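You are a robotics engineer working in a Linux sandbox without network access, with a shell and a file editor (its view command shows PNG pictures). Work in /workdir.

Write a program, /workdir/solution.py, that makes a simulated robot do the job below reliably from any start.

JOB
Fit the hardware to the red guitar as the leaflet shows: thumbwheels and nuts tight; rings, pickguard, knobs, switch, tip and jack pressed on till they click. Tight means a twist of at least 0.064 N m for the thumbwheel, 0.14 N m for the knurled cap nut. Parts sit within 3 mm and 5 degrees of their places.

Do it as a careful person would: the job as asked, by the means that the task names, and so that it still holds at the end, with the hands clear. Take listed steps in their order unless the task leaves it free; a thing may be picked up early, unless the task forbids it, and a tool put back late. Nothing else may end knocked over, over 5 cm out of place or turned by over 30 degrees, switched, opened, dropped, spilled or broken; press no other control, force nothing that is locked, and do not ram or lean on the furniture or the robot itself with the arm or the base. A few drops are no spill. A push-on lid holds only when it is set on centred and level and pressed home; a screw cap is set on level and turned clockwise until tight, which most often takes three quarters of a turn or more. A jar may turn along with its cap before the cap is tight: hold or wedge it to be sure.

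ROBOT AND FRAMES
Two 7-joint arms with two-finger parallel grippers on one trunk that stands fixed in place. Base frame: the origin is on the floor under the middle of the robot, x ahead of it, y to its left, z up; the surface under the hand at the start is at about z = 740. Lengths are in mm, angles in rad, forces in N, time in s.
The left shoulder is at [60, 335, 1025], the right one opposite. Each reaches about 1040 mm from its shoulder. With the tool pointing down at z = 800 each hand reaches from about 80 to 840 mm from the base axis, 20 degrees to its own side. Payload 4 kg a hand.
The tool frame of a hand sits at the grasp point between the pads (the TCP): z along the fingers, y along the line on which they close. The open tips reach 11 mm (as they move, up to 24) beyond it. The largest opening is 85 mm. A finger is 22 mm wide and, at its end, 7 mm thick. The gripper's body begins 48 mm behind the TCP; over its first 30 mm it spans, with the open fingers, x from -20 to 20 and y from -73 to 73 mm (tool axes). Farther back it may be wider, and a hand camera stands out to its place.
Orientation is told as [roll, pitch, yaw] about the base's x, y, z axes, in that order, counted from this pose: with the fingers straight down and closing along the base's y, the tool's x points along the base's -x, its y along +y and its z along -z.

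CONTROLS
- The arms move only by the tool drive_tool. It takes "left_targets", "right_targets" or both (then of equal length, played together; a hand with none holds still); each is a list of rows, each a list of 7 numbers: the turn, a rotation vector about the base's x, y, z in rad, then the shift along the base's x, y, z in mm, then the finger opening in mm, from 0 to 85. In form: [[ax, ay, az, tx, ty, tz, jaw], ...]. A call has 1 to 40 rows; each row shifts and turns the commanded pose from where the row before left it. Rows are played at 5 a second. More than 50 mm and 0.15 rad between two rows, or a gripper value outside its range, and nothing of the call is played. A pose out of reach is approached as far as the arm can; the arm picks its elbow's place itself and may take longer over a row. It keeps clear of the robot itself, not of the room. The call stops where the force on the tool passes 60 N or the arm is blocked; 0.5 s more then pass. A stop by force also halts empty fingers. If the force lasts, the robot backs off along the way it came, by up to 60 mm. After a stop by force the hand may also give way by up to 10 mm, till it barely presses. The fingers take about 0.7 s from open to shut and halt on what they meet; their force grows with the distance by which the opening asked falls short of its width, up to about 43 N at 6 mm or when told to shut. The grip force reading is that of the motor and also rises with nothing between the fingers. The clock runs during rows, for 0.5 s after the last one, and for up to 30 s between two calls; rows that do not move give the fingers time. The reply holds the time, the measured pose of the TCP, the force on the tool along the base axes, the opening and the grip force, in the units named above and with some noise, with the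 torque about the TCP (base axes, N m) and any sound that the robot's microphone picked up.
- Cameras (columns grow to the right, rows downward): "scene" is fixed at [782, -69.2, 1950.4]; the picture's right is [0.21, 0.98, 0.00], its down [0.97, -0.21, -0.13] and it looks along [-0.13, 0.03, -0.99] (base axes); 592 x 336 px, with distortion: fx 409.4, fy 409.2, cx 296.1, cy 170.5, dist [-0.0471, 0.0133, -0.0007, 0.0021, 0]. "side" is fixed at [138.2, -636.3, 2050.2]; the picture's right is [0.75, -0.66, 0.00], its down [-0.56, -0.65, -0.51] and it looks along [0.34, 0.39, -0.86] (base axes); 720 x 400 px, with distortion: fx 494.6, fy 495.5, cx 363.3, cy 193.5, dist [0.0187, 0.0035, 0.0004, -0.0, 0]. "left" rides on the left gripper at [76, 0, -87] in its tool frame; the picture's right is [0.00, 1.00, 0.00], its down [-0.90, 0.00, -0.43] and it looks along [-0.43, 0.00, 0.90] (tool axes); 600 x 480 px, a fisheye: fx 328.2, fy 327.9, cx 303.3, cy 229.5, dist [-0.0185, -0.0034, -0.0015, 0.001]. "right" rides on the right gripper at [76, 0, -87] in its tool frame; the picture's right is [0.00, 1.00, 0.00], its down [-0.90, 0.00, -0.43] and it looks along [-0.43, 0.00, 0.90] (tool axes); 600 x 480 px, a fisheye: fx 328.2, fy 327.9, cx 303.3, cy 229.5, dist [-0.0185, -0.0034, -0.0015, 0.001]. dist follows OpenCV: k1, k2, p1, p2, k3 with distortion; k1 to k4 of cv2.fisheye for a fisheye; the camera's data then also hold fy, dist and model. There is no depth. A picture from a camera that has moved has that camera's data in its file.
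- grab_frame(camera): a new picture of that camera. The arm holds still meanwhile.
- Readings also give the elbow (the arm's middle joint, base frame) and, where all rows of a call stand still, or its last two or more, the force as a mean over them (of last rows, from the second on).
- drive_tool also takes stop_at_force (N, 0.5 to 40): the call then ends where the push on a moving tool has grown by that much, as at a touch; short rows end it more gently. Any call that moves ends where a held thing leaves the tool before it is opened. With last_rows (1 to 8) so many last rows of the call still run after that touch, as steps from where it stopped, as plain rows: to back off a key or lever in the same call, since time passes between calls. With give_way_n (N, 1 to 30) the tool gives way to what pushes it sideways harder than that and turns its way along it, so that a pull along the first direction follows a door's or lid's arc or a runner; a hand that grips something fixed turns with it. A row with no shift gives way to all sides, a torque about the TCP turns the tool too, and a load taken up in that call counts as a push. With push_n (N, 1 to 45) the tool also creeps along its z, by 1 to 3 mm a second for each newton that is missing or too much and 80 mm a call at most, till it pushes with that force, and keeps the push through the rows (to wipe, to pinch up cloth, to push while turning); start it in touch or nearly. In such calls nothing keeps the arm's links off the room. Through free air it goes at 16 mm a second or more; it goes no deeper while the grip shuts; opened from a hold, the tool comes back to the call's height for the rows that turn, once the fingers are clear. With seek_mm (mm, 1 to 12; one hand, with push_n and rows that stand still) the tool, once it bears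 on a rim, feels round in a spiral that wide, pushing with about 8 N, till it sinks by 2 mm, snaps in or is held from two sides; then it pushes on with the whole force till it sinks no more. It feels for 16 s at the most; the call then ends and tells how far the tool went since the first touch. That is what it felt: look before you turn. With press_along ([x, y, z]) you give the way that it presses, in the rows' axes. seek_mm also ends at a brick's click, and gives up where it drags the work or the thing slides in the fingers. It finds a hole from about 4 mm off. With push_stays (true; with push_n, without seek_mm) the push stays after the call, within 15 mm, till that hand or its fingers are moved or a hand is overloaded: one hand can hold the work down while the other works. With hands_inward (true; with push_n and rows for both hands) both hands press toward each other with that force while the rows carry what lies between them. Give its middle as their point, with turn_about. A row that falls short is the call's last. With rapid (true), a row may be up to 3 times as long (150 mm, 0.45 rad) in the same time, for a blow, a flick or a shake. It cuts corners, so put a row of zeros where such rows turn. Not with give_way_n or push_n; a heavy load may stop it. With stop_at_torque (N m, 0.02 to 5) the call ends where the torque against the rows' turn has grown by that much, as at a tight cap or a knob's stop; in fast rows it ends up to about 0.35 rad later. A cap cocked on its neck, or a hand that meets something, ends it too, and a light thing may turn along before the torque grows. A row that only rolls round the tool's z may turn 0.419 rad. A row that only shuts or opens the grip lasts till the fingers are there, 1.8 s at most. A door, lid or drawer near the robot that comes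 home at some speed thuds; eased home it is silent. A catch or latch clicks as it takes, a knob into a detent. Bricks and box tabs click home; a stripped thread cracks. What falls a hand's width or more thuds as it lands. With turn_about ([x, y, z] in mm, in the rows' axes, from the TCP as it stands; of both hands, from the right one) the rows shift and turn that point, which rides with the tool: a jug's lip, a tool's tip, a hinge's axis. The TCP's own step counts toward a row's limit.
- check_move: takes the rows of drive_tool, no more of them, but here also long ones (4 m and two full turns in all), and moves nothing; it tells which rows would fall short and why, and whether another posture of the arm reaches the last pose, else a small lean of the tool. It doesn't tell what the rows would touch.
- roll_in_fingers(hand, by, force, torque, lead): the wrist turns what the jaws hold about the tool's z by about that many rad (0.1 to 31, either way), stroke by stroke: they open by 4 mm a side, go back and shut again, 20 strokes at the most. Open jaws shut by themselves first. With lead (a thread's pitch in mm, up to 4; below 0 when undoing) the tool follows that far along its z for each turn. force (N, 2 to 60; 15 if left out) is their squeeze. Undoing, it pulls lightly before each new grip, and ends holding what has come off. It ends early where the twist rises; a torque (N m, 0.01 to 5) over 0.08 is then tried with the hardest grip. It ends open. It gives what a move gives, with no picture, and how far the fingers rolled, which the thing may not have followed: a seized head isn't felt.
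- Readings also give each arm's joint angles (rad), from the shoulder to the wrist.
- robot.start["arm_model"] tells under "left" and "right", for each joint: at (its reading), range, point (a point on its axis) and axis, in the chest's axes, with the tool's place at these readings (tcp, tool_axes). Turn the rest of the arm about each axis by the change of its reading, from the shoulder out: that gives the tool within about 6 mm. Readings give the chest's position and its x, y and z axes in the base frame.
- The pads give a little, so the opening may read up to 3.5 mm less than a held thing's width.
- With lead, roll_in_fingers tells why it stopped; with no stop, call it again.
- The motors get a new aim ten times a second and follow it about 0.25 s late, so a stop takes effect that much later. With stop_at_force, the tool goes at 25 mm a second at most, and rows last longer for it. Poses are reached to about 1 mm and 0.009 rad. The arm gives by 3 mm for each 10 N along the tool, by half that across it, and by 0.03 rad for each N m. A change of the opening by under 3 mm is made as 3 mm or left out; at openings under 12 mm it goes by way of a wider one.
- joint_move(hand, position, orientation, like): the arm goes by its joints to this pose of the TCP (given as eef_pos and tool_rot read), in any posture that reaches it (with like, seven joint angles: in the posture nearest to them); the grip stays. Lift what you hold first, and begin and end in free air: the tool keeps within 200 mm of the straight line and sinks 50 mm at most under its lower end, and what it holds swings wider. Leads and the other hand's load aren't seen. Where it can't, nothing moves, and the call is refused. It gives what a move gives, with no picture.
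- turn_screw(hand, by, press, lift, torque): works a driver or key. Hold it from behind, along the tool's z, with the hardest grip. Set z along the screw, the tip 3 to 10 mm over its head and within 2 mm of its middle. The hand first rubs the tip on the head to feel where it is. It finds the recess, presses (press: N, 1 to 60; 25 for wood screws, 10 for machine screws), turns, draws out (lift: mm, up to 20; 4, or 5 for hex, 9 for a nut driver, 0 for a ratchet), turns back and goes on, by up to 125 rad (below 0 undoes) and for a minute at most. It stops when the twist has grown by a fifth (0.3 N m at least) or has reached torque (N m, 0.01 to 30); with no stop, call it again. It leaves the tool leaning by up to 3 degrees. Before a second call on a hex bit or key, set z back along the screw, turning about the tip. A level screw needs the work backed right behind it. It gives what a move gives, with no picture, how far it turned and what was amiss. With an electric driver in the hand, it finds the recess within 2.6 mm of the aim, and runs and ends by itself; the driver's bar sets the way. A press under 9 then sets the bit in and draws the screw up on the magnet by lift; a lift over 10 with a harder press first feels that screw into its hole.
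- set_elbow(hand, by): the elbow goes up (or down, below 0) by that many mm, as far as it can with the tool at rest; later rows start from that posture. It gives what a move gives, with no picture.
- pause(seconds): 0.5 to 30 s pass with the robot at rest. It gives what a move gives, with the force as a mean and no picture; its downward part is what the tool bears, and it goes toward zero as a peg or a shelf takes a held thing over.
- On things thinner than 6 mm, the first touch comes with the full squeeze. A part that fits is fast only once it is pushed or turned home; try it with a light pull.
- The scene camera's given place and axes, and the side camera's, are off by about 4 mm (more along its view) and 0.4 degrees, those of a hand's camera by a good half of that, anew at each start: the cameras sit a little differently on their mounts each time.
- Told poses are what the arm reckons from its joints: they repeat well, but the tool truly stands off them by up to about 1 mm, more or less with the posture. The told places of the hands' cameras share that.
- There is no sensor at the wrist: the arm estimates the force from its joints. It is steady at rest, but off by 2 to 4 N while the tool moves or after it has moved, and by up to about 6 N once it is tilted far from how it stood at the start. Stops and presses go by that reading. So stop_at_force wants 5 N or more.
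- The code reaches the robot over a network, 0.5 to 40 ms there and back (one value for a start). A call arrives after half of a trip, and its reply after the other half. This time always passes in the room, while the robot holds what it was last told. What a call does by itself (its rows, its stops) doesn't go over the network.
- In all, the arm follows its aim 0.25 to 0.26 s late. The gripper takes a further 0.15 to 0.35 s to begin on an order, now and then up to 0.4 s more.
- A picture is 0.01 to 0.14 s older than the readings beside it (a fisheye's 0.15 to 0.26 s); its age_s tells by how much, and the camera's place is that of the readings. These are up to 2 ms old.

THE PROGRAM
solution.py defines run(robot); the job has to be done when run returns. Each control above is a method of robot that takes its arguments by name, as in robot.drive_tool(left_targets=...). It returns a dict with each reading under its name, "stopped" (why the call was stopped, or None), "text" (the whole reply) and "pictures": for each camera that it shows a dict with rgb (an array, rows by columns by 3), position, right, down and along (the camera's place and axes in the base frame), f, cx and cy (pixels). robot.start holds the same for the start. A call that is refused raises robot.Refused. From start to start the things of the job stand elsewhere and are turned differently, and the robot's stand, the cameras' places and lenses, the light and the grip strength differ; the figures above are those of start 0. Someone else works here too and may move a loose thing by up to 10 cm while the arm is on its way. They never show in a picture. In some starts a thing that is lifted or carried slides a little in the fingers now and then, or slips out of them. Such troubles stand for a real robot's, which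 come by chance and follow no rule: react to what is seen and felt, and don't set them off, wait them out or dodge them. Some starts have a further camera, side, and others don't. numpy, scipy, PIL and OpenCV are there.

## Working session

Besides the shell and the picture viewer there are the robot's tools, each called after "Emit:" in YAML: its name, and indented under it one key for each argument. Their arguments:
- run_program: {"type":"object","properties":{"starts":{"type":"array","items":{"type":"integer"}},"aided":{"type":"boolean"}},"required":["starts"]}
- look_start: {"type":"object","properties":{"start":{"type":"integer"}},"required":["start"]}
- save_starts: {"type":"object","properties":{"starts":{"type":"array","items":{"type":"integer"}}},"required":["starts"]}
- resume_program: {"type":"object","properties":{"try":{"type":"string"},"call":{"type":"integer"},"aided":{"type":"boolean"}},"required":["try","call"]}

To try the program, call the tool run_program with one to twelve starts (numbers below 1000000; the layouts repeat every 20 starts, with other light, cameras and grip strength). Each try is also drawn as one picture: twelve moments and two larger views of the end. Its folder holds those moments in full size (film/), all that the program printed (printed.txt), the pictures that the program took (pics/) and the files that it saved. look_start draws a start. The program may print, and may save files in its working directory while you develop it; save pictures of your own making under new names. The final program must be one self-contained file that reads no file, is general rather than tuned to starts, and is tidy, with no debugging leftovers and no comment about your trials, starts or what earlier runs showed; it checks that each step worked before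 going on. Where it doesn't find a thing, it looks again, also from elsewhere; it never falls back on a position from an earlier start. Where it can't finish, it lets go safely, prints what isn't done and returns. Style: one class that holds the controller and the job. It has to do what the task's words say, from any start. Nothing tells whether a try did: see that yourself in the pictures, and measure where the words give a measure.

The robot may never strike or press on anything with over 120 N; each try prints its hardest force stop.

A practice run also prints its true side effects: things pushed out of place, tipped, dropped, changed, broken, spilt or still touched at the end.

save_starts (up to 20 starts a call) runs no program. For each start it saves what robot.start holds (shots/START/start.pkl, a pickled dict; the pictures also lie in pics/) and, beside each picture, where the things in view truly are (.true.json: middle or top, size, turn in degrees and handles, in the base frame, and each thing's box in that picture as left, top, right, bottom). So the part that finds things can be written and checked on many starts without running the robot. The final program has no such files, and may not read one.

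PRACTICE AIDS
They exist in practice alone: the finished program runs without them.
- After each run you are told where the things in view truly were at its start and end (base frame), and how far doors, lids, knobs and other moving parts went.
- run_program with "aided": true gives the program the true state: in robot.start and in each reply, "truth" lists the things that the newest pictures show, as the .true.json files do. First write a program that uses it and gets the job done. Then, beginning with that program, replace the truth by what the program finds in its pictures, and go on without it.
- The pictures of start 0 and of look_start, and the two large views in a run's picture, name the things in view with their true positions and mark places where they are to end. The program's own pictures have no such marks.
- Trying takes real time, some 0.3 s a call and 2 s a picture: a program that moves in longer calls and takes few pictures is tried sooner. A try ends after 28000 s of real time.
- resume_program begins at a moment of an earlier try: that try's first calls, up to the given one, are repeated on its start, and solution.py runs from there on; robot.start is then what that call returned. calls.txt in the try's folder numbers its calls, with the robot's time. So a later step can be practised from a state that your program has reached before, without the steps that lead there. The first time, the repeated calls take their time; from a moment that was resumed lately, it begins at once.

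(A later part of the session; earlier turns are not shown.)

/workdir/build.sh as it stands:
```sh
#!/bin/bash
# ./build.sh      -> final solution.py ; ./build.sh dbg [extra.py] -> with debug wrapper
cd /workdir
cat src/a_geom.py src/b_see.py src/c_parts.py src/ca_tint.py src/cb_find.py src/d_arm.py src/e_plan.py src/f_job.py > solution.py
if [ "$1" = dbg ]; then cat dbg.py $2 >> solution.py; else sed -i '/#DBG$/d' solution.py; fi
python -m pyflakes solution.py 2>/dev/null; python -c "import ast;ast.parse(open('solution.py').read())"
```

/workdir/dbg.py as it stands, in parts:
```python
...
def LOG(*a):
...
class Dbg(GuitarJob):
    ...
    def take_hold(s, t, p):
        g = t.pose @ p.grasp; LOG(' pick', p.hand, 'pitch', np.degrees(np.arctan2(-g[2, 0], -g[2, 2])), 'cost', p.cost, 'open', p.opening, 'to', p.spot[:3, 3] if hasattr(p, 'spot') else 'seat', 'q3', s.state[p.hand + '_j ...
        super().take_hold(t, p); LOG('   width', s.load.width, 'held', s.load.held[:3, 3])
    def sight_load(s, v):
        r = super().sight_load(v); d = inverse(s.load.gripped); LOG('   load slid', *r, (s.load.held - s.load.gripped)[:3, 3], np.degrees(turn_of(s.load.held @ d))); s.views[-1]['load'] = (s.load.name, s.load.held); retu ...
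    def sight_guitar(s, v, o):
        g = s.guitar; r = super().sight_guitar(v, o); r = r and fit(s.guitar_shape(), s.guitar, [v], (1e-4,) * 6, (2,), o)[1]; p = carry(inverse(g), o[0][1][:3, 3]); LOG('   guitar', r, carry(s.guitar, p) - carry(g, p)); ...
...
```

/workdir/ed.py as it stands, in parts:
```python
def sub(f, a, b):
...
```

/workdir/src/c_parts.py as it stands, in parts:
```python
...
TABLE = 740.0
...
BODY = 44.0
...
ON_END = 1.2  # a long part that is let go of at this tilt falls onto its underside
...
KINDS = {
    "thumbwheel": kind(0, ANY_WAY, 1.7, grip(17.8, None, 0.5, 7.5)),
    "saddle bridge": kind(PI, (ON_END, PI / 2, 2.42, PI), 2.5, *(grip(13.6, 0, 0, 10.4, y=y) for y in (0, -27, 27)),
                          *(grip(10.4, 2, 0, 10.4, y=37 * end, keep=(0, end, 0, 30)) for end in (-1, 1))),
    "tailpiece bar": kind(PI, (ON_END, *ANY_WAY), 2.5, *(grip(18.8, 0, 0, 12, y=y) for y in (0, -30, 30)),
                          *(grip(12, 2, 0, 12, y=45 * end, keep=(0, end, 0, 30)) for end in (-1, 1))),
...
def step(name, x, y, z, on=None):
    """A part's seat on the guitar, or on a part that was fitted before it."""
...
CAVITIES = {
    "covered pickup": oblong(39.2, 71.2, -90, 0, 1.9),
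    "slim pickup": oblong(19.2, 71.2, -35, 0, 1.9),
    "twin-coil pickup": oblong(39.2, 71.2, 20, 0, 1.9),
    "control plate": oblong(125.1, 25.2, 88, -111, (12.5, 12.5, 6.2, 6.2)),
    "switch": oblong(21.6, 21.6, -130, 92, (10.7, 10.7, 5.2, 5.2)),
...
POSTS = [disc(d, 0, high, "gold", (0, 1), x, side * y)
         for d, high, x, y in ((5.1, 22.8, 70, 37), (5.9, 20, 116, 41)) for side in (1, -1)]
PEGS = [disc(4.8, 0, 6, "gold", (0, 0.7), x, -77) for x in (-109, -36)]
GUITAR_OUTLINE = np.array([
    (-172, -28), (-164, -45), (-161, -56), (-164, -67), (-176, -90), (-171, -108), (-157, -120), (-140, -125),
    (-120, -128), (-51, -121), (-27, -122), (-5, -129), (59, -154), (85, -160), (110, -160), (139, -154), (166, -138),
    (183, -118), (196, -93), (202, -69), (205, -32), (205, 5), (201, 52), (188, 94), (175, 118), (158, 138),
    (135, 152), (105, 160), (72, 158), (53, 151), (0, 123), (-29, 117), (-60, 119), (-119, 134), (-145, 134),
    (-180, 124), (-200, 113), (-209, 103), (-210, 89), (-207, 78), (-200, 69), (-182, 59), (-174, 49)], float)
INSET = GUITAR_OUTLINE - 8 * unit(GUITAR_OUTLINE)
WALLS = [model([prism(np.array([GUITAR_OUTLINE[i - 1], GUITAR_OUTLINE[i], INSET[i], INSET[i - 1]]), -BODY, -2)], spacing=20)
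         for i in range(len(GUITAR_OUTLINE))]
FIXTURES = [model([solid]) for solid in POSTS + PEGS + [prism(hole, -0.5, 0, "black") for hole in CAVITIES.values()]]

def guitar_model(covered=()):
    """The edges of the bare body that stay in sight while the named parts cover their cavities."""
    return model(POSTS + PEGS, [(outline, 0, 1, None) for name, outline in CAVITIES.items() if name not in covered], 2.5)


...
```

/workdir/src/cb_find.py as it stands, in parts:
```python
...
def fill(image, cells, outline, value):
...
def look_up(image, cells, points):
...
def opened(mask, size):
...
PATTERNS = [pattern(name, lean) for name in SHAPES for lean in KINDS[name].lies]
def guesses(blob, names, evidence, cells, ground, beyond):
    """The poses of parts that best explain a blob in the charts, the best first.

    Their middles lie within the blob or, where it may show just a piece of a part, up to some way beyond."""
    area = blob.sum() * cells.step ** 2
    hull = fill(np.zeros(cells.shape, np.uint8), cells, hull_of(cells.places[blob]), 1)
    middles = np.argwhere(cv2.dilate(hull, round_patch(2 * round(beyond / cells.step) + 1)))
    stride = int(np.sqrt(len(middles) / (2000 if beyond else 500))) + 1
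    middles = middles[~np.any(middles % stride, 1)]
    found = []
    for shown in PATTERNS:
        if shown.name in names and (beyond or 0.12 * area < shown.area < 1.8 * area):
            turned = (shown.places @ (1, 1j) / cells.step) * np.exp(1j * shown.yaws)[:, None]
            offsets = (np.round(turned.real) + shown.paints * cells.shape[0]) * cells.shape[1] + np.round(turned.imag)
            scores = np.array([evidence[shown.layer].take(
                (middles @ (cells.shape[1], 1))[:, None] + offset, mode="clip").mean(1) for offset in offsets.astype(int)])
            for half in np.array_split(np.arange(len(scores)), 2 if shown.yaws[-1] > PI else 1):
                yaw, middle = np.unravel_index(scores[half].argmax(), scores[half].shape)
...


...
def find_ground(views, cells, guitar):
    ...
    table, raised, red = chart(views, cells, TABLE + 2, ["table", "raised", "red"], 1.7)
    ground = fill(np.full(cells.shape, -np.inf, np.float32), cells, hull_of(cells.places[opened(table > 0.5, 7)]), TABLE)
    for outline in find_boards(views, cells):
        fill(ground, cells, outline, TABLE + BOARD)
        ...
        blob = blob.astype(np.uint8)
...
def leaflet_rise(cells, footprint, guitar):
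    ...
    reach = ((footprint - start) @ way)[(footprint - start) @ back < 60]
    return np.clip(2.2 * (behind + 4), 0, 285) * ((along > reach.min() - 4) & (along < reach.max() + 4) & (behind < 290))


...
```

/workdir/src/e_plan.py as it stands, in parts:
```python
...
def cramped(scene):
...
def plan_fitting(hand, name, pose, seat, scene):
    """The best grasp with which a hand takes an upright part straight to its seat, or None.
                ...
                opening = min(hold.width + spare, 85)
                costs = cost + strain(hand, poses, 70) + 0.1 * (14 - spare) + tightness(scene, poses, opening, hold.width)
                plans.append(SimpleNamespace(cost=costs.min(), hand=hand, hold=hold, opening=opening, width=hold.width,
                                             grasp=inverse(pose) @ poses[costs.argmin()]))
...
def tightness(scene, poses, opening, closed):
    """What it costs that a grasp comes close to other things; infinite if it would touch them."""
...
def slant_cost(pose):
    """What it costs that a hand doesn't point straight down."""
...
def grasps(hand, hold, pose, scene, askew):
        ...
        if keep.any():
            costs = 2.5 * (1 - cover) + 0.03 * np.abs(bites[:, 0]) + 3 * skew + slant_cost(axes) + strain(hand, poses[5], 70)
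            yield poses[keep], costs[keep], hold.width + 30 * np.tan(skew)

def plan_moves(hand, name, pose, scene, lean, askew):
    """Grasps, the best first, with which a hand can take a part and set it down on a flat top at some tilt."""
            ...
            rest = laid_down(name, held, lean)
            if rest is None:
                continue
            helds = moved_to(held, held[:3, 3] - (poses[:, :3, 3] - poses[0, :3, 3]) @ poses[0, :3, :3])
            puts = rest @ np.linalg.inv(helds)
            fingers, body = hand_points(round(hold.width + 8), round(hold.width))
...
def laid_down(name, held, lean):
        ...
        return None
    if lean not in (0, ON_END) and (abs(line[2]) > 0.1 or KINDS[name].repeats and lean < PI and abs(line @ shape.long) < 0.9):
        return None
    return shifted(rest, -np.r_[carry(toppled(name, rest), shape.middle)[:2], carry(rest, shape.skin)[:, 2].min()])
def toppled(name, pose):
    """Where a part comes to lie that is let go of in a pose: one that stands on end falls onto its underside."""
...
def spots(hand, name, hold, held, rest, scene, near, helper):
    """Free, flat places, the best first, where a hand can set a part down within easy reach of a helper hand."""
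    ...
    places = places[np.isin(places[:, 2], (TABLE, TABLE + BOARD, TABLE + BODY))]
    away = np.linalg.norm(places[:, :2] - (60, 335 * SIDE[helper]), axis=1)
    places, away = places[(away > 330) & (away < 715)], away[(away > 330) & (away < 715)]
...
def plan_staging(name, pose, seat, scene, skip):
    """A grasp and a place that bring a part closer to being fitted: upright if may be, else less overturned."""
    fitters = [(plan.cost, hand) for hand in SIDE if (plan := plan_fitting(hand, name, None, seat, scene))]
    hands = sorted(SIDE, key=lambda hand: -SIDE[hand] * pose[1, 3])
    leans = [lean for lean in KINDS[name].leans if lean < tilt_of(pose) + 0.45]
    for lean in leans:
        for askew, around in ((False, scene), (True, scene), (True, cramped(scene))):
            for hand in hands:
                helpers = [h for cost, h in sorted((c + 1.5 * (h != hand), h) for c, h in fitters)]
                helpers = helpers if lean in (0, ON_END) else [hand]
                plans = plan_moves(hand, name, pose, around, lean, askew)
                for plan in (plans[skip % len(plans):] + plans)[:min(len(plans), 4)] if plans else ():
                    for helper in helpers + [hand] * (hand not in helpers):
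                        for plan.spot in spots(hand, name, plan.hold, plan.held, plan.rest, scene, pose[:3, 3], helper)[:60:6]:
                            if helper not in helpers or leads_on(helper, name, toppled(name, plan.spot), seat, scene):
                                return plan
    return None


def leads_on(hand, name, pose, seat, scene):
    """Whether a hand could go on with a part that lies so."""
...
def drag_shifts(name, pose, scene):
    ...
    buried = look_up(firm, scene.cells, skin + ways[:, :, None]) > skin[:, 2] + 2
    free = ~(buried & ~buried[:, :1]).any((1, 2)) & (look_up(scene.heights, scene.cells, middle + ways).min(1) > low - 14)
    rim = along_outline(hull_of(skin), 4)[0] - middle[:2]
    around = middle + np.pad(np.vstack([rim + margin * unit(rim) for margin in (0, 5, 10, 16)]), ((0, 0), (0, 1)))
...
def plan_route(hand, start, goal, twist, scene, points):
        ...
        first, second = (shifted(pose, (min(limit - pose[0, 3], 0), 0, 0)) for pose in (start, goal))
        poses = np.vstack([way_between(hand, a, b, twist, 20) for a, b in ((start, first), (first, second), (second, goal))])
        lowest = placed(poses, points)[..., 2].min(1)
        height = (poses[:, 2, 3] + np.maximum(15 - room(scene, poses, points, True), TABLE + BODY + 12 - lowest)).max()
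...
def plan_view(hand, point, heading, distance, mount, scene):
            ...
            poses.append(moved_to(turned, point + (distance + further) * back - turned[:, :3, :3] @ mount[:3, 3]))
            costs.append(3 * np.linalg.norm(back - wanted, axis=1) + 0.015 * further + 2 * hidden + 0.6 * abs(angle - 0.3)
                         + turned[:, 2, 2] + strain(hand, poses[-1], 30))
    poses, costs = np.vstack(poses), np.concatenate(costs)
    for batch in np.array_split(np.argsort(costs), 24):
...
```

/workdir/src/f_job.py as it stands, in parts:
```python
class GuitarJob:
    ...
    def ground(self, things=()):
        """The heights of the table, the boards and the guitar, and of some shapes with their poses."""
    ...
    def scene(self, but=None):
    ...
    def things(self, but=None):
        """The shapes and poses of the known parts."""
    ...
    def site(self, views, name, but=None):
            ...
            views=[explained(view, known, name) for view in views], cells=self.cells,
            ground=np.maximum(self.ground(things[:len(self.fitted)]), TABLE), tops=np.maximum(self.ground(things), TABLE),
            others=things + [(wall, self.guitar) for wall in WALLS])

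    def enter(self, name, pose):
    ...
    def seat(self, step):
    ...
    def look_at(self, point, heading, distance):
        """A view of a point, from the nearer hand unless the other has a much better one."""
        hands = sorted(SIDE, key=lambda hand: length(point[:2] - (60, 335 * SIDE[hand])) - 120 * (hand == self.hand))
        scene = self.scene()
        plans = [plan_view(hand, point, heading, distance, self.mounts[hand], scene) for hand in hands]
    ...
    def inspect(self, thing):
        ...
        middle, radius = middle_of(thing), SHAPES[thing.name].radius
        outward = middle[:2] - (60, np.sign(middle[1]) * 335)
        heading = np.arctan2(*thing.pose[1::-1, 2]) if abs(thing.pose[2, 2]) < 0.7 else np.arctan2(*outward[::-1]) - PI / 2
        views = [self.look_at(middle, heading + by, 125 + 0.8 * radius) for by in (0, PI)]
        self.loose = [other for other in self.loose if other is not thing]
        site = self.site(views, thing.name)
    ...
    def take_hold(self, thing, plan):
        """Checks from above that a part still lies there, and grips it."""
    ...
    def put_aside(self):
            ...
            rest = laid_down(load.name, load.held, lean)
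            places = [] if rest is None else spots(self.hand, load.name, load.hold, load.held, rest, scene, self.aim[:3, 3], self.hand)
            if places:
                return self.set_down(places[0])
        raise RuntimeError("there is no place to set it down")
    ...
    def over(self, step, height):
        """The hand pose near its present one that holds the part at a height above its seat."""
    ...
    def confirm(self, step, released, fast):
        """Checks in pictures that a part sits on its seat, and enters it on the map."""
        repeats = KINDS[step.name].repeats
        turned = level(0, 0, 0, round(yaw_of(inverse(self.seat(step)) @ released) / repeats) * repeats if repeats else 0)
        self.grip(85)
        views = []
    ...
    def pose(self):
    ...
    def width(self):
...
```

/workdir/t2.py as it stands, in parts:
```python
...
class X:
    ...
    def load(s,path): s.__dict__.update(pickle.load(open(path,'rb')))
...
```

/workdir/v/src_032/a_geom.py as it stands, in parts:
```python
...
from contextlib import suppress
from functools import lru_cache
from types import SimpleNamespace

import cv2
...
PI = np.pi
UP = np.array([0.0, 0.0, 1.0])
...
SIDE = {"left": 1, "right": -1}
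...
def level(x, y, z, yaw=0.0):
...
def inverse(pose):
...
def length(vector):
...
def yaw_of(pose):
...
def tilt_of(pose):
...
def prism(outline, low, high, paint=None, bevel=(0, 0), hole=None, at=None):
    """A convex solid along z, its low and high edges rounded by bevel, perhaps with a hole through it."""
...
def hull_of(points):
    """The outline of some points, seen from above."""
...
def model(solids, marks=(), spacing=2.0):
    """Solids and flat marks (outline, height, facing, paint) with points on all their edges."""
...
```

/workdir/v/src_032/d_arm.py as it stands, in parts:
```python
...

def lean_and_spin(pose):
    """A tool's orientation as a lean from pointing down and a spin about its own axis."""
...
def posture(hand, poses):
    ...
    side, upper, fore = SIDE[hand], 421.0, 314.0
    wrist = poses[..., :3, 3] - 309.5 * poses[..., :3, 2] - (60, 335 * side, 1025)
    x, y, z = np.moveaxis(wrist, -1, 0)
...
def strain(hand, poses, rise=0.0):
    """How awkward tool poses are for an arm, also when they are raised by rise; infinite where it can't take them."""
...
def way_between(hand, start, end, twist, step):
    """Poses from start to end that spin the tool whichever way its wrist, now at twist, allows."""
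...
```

```bash
cd /workdir && python - <<'E'
from ed import sub
sub('c_parts.py','''WALLS = [model([prism(np.array([GUITAR_OUTLINE[i - 1], GUITAR_OUTLINE[i], INSET[i], INSET[i - 1]]), -BODY, -2)], spacing=20)
         for i in range(len(GUITAR_OUTLINE))]
''','''WALLS = [model([prism(np.vstack([GUITAR_OUTLINE[[i - 1, i]], INSET[[i, i - 1]]]), -BODY, -2)], spacing=20)
         for i in range(len(GUITAR_OUTLINE))]
''')
sub('c_parts.py','''    return model(POSTS + PEGS, [(outline, 0, 1, None) for name, outline in CAVITIES.items() if name not in covered], 2.5)
''','''    rims = [(outline, 0, 1, None) for name, outline in CAVITIES.items() if name not in covered]
    return model(POSTS + PEGS, rims, 2.5)
''')
sub('cb_find.py','''            scores = np.array([evidence[shown.layer].take(
                (middles @ (cells.shape[1], 1))[:, None] + offset, mode="clip").mean(1) for offset in offsets.astype(int)])
''','''            scores = np.array([evidence[shown.layer].take(numbers + offset, mode="clip").mean(1)
                               for offset in offsets.astype(int)])
''')
sub('cb_find.py','''    found = []
    for shown in PATTERNS:''','''    numbers, found = (middles @ (cells.shape[1], 1))[:, None], []
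    for shown in PATTERNS:''')
sub('cb_find.py','''    ground = fill(np.full(cells.shape, -np.inf, np.float32), cells, hull_of(cells.places[opened(table > 0.5, 7)]), TABLE)
''','''    ground = np.full(cells.shape, -np.inf, np.float32)
    fill(ground, cells, hull_of(cells.places[opened(table > 0.5, 7)]), TABLE)
''')
sub('cb_find.py','''    return np.clip(2.2 * (behind + 4), 0, 285) * ((along > reach.min() - 4) & (along < reach.max() + 4) & (behind < 290))
''','''    within = (along > reach.min() - 4) & (along < reach.max() + 4) & (behind < 290)
    return np.clip(2.2 * (behind + 4), 0, 285) * within
''')
sub('e_plan.py','''                costs = cost + strain(hand, poses, 70) + 0.1 * (14 - spare) + tightness(scene, poses, opening, hold.width)
''','''                costs = (cost + strain(hand, poses, 70) + 0.1 * (14 - spare)
                         + tightness(scene, poses, opening, hold.width))
''')
sub('e_plan.py','''            costs = 2.5 * (1 - cover) + 0.03 * np.abs(bites[:, 0]) + 3 * skew + slant_cost(axes) + strain(hand, poses[5], 70)
''','''            costs = (2.5 * (1 - cover) + 0.03 * np.abs(bites[:, 0]) + 3 * skew + slant_cost(axes)
                     + strain(hand, poses[5], 70))
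''')
sub('e_plan.py','''    if lean not in (0, ON_END) and (abs(line[2]) > 0.1 or KINDS[name].repeats and lean < PI and abs(line @ shape.long) < 0.9):
''','''    on_its_end = KINDS[name].repeats and lean < PI and abs(line @ shape.long) < 0.9
    if lean not in (0, ON_END) and (abs(line[2]) > 0.1 or on_its_end):
''')
sub('e_plan.py','''    fitters = [(plan.cost, hand) for hand in SIDE if (plan := plan_fitting(hand, name, None, seat, scene))]
    hands = sorted(SIDE, key=lambda hand: -SIDE[hand] * pose[1, 3])
    leans = [lean for lean in KINDS[name].leans if lean < tilt_of(pose) + 0.45]
    for lean in leans:
        for askew, around in ((False, scene), (True, scene), (True, cramped(scene))):
            for hand in hands:
                helpers = [h for cost, h in sorted((c + 1.5 * (h != hand), h) for c, h in fitters)]
                helpers = helpers if lean in (0, ON_END) else [hand]
                plans = plan_moves(hand, name, pose, around, lean, askew)
                for plan in (plans[skip % len(plans):] + plans)[:min(len(plans), 4)] if plans else ():
                    for helper in helpers + [hand] * (hand not in helpers):
                        for plan.spot in spots(hand, name, plan.hold, plan.held, plan.rest, scene, pose[:3, 3], helper)[:60:6]:
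                            if helper not in helpers or leads_on(helper, name, toppled(name, plan.spot), seat, scene):
                                return plan
    return None
''','''    def useful_spot(plan, helpers):
        for helper in helpers + [plan.hand] * (plan.hand not in helpers):
            for spot in spots(plan.hand, name, plan.hold, plan.held, plan.rest, scene, pose[:3, 3], helper)[:60:6]:
                if helper not in helpers or leads_on(helper, name, toppled(name, spot), seat, scene):
                    return spot
        return None

    fitters = [(plan.cost, hand) for hand in SIDE if (plan := plan_fitting(hand, name, None, seat, scene))]
    leans = [lean for lean in KINDS[name].leans if lean < tilt_of(pose) + 0.45]
    manners = ((False, scene), (True, scene), (True, cramped(scene)))
    hands = sorted(SIDE, key=lambda hand: -SIDE[hand] * pose[1, 3])
    for lean, (askew, around), hand in product(leans, manners, hands):
        helpers = [helper for _, helper in sorted((cost + 1.5 * (other != hand), other) for cost, other in fitters)]
        plans = plan_moves(hand, name, pose, around, lean, askew)
        for number in range(min(len(plans), 4)):
            plan = plans[(skip + number) % len(plans)]
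            plan.spot = useful_spot(plan, helpers if lean in (0, ON_END) else [hand])
            if plan.spot is not None:
                return plan
    return None
''')
sub('e_plan.py','''    """A grasp and a place that bring a part closer to being fitted: upright if may be, else less overturned."""
''','''    """A grasp and a place that bring a part closer to being fitted: upright if may be, else less overturned.

    So many of the best grasps as skip says are passed over."""
''')
sub('a_geom.py','from functools import lru_cache\n','from functools import lru_cache\nfrom itertools import product\n')
sub('e_plan.py','''    free = ~(buried & ~buried[:, :1]).any((1, 2)) & (look_up(scene.heights, scene.cells, middle + ways).min(1) > low - 14)
''','''    borne = look_up(scene.heights, scene.cells, middle + ways).min(1) > low - 14
    free = borne & ~(buried & ~buried[:, :1]).any((1, 2))
''')
sub('e_plan.py','''        poses = np.vstack([way_between(hand, a, b, twist, 20) for a, b in ((start, first), (first, second), (second, goal))])
''','''        legs = (start, first), (first, second), (second, goal)
        poses = np.vstack([way_between(hand, *leg, twist, 20) for leg in legs])
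''')
sub('e_plan.py','''            costs.append(3 * np.linalg.norm(back - wanted, axis=1) + 0.015 * further + 2 * hidden + 0.6 * abs(angle - 0.3)
                         + turned[:, 2, 2] + strain(hand, poses[-1], 30))
''','''            costs.append(3 * np.linalg.norm(back - wanted, axis=1) + 0.015 * further + 2 * hidden
                         + 0.6 * abs(angle - 0.3) + turned[:, 2, 2] + strain(hand, poses[-1], 30))
''')
sub('f_job.py','''            ground=np.maximum(self.ground(things[:len(self.fitted)]), TABLE), tops=np.maximum(self.ground(things), TABLE),
            others=things + [(wall, self.guitar) for wall in WALLS])
''','''            ground=np.maximum(self.ground(things[:len(self.fitted)]), TABLE),
            tops=np.maximum(self.ground(things), TABLE), others=things + [(wall, self.guitar) for wall in WALLS])
''')
sub('f_job.py','''        outward = middle[:2] - (60, np.sign(middle[1]) * 335)
        heading = np.arctan2(*thing.pose[1::-1, 2]) if abs(thing.pose[2, 2]) < 0.7 else np.arctan2(*outward[::-1]) - PI / 2
        views = [self.look_at(middle, heading + by, 125 + 0.8 * radius) for by in (0, PI)]
''','''        outward = middle - SHOULDER * (1, np.sign(middle[1]), 1)
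        side = thing.pose[:3, 2] if abs(thing.pose[2, 2]) < 0.7 else np.cross(outward, UP)
        views = [self.look_at(middle, np.arctan2(side[1], side[0]) + by, 125 + 0.8 * radius) for by in (0, PI)]
''')
sub('f_job.py','''        hands = sorted(SIDE, key=lambda hand: length(point[:2] - (60, 335 * SIDE[hand])) - 120 * (hand == self.hand))
''','''        hands = sorted(SIDE, key=lambda hand: length((point - shoulder(hand))[:2]) - 120 * (hand == self.hand))
''')
sub('f_job.py','SHOULDER * (1, np.sign(middle[1]), 1)','shoulder("left" if middle[1] > 0 else "right")')
sub('e_plan.py','places[:, :2] - (60, 335 * SIDE[helper])','places[:, :2] - shoulder(helper)[:2]')
sub('d_arm.py','''def lean_and_spin(pose):''','''def shoulder(hand):
    return np.array([60.0, 335.0 * SIDE[hand], 1025.0])


def lean_and_spin(pose):''')
sub('d_arm.py','- (60, 335 * side, 1025)','- shoulder(hand)')
sub('f_job.py','''            places = [] if rest is None else spots(self.hand, load.name, load.hold, load.held, rest, scene, self.aim[:3, 3], self.hand)
            if places:
''','''            if rest is None:
                continue
            if places := spots(self.hand, load.name, load.hold, load.held, rest, scene, self.aim[:3, 3], self.hand):
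''')
sub('f_job.py','''        repeats = KINDS[step.name].repeats
        turned = level(0, 0, 0, round(yaw_of(inverse(self.seat(step)) @ released) / repeats) * repeats if repeats else 0)
''','''        repeats, yaw = KINDS[step.name].repeats, yaw_of(inverse(self.seat(step)) @ released)
        turned = level(0, 0, 0, round(yaw / repeats) * repeats if repeats else 0)
''')
# dbg: width on failure
s=open('dbg.py').read()
s=s.replace("""        super().take_hold(t, p); LOG('   width', s.load.width, 'held', s.load.held[:3, 3])
""","""        super().take_hold(t, p); LOG('   width', s.load.width, 'held', s.load.held[:3, 3])
    def grip(s, o):
        super().grip(o); o == 0 and not s.load and LOG('   shut to', s.width())
""")
open('dbg.py','w').write(s)
E
./build.sh; awk 'length>120{print FILENAME": "FNR": "length": "$0}' solution.py; wc solution.py; ./both.sh u11.py 030 "^20[0-3]/"; W=230 ./both.sh u12.py "range(1,25)"; ./both.sh u13.py 022 | head -12
```

```text
  2134  13940 110510 solution.py
z 37 [0.05 0.2  1.  ] [0.2 4.7 1.1]
z 38 [0.05 0.19 1.  ] [0.2 4.8 1.1]
control plate t180 at [  6. -87.  16.] 5 l g2 c2.8 pick45 put62 z774->t73|l g1 c1.6 pick38 put35 z795->t0 7s
control plate t180 at [ 28. -54.  16.] 23 r g2 c2.5 pick45 put62 z770->t73|r g1 c2.1 pick8 put65 z789->t0 6s
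control plate t180 at [-257.   -0.  -20.] 17 l g2 c2.9 pick45 put62 z782->t73|l g1 c1.5 pick38 put35 z795->t0 5s
control plate t73 at [-114.  124.   16.] 11 l g1 c3.1 pick0 put73 z788->t0 0s
pickguard t180 at [-176.   99.    7.] 4 l g2 c2.9 pick60 put57 z842->t69 5s
pickguard t180 at [-294.  201.  -37.] 22 l g2 c3.1 pick60 put55 z835->t69 5s
pickguard t180 at [-321.  250.  -37.] 10 l g2 c2.9 pick60 put60 z833->t69 4s
pickguard t180 at [-326.  120.  -31.] 16 l g1 c3.1 pick60 put62 z839->t69 5s
pickup ring t180 at [-122.  102.    5.] 21 l g4 c4.6 pick60 put51 z829->t69 6s
pickup ring t180 at [-276.  218.  -39.] 20 l g3 c6.5 pick23 put89 z811->t69 5s
pickup ring t180 at [-314.   22.  -32.] 15 l g3 c5.6 pick30 put81 z815->t69 6s
pickup ring t180 at [-345.  131.  -32.] 3 l g4 c4.6 pick60 put51 z829->t69 5s
pickup ring t180 at [-355.  -10.  -30.] 14 l g4 c5.1 pick60 put51 z829->t69 3s
pickup ring t180 at [-387.   95.  -31.] 2 l g4 c4.6 pick60 put51 z829->t69 5s
pickup ring t180 at [-426.   61.  -31.] 8 l g3 c6.2 pick23 put89 z819->t69 4s
pickup ring t180 at [-74.  83.   4.] 9 l g4 c5.8 pick52 put59 z827->t69 6s
saddle bridge t139 at [ 409. -120.  -29.] 18 r g3 c4.7 pick52 put49 z834->t69 3s
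saddle bridge t139 at [139.  29.   8.] 6 drag12|drag12|drag12|drag12|r g3 c6.6 pick30 put69 z841->t69 45s
saddle bridge t90 at [ 284. -131.  -30.] 24 r g3 c3.7 pick30 put62 z840->t69 3s
saddle bridge t90 at [58. 16.  7.] 12 r g3 c5.0 pick15 put76 z873->t69 3s
tailpiece bar t180 at [128.  63.   9.] 13 r g1 c2.5 pick60 put51 z835->t69 4s
tailpiece bar t180 at [159.  -1.   9.] 7 r g1 c3.7 pick30 put81 z827->t69 5s
tailpiece bar t180 at [162.  15.   9.] 1 r g2 c2.5 pick53 put59 z833->t69 4s
tailpiece bar t90 at [145.  16.   9.] 19 r g4 c3.4 pick30 put62 z850->t69 3s
z 12 of 12
z 12 of 12
20 13s miss {} extra {} | was {} {} changed []
21 21s miss {} extra {} | was {} {} changed []
22 12s miss {} extra {} | was {} {} changed []
23 16s miss {} extra {} | was {} {} changed []
24 12s miss {} extra {} | was {} {} changed []
25 15s miss {} extra {} | was {} {} changed []
26 13s miss {} extra {} | was {} {} changed []
27 16s miss {} extra {} | was {} {} changed []
28 15s miss {} extra {} | was {} {} changed []
29 12s miss {} extra {} | was {} {} changed []
30 16s miss {} extra {} | was {} {} changed []
34 14s miss {} extra {} | was {} {} changed []
```

```bash
cd /workdir && ./build.sh && cp -r src v/src_040 && grep -c DBG solution.py
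```

```text
0
```

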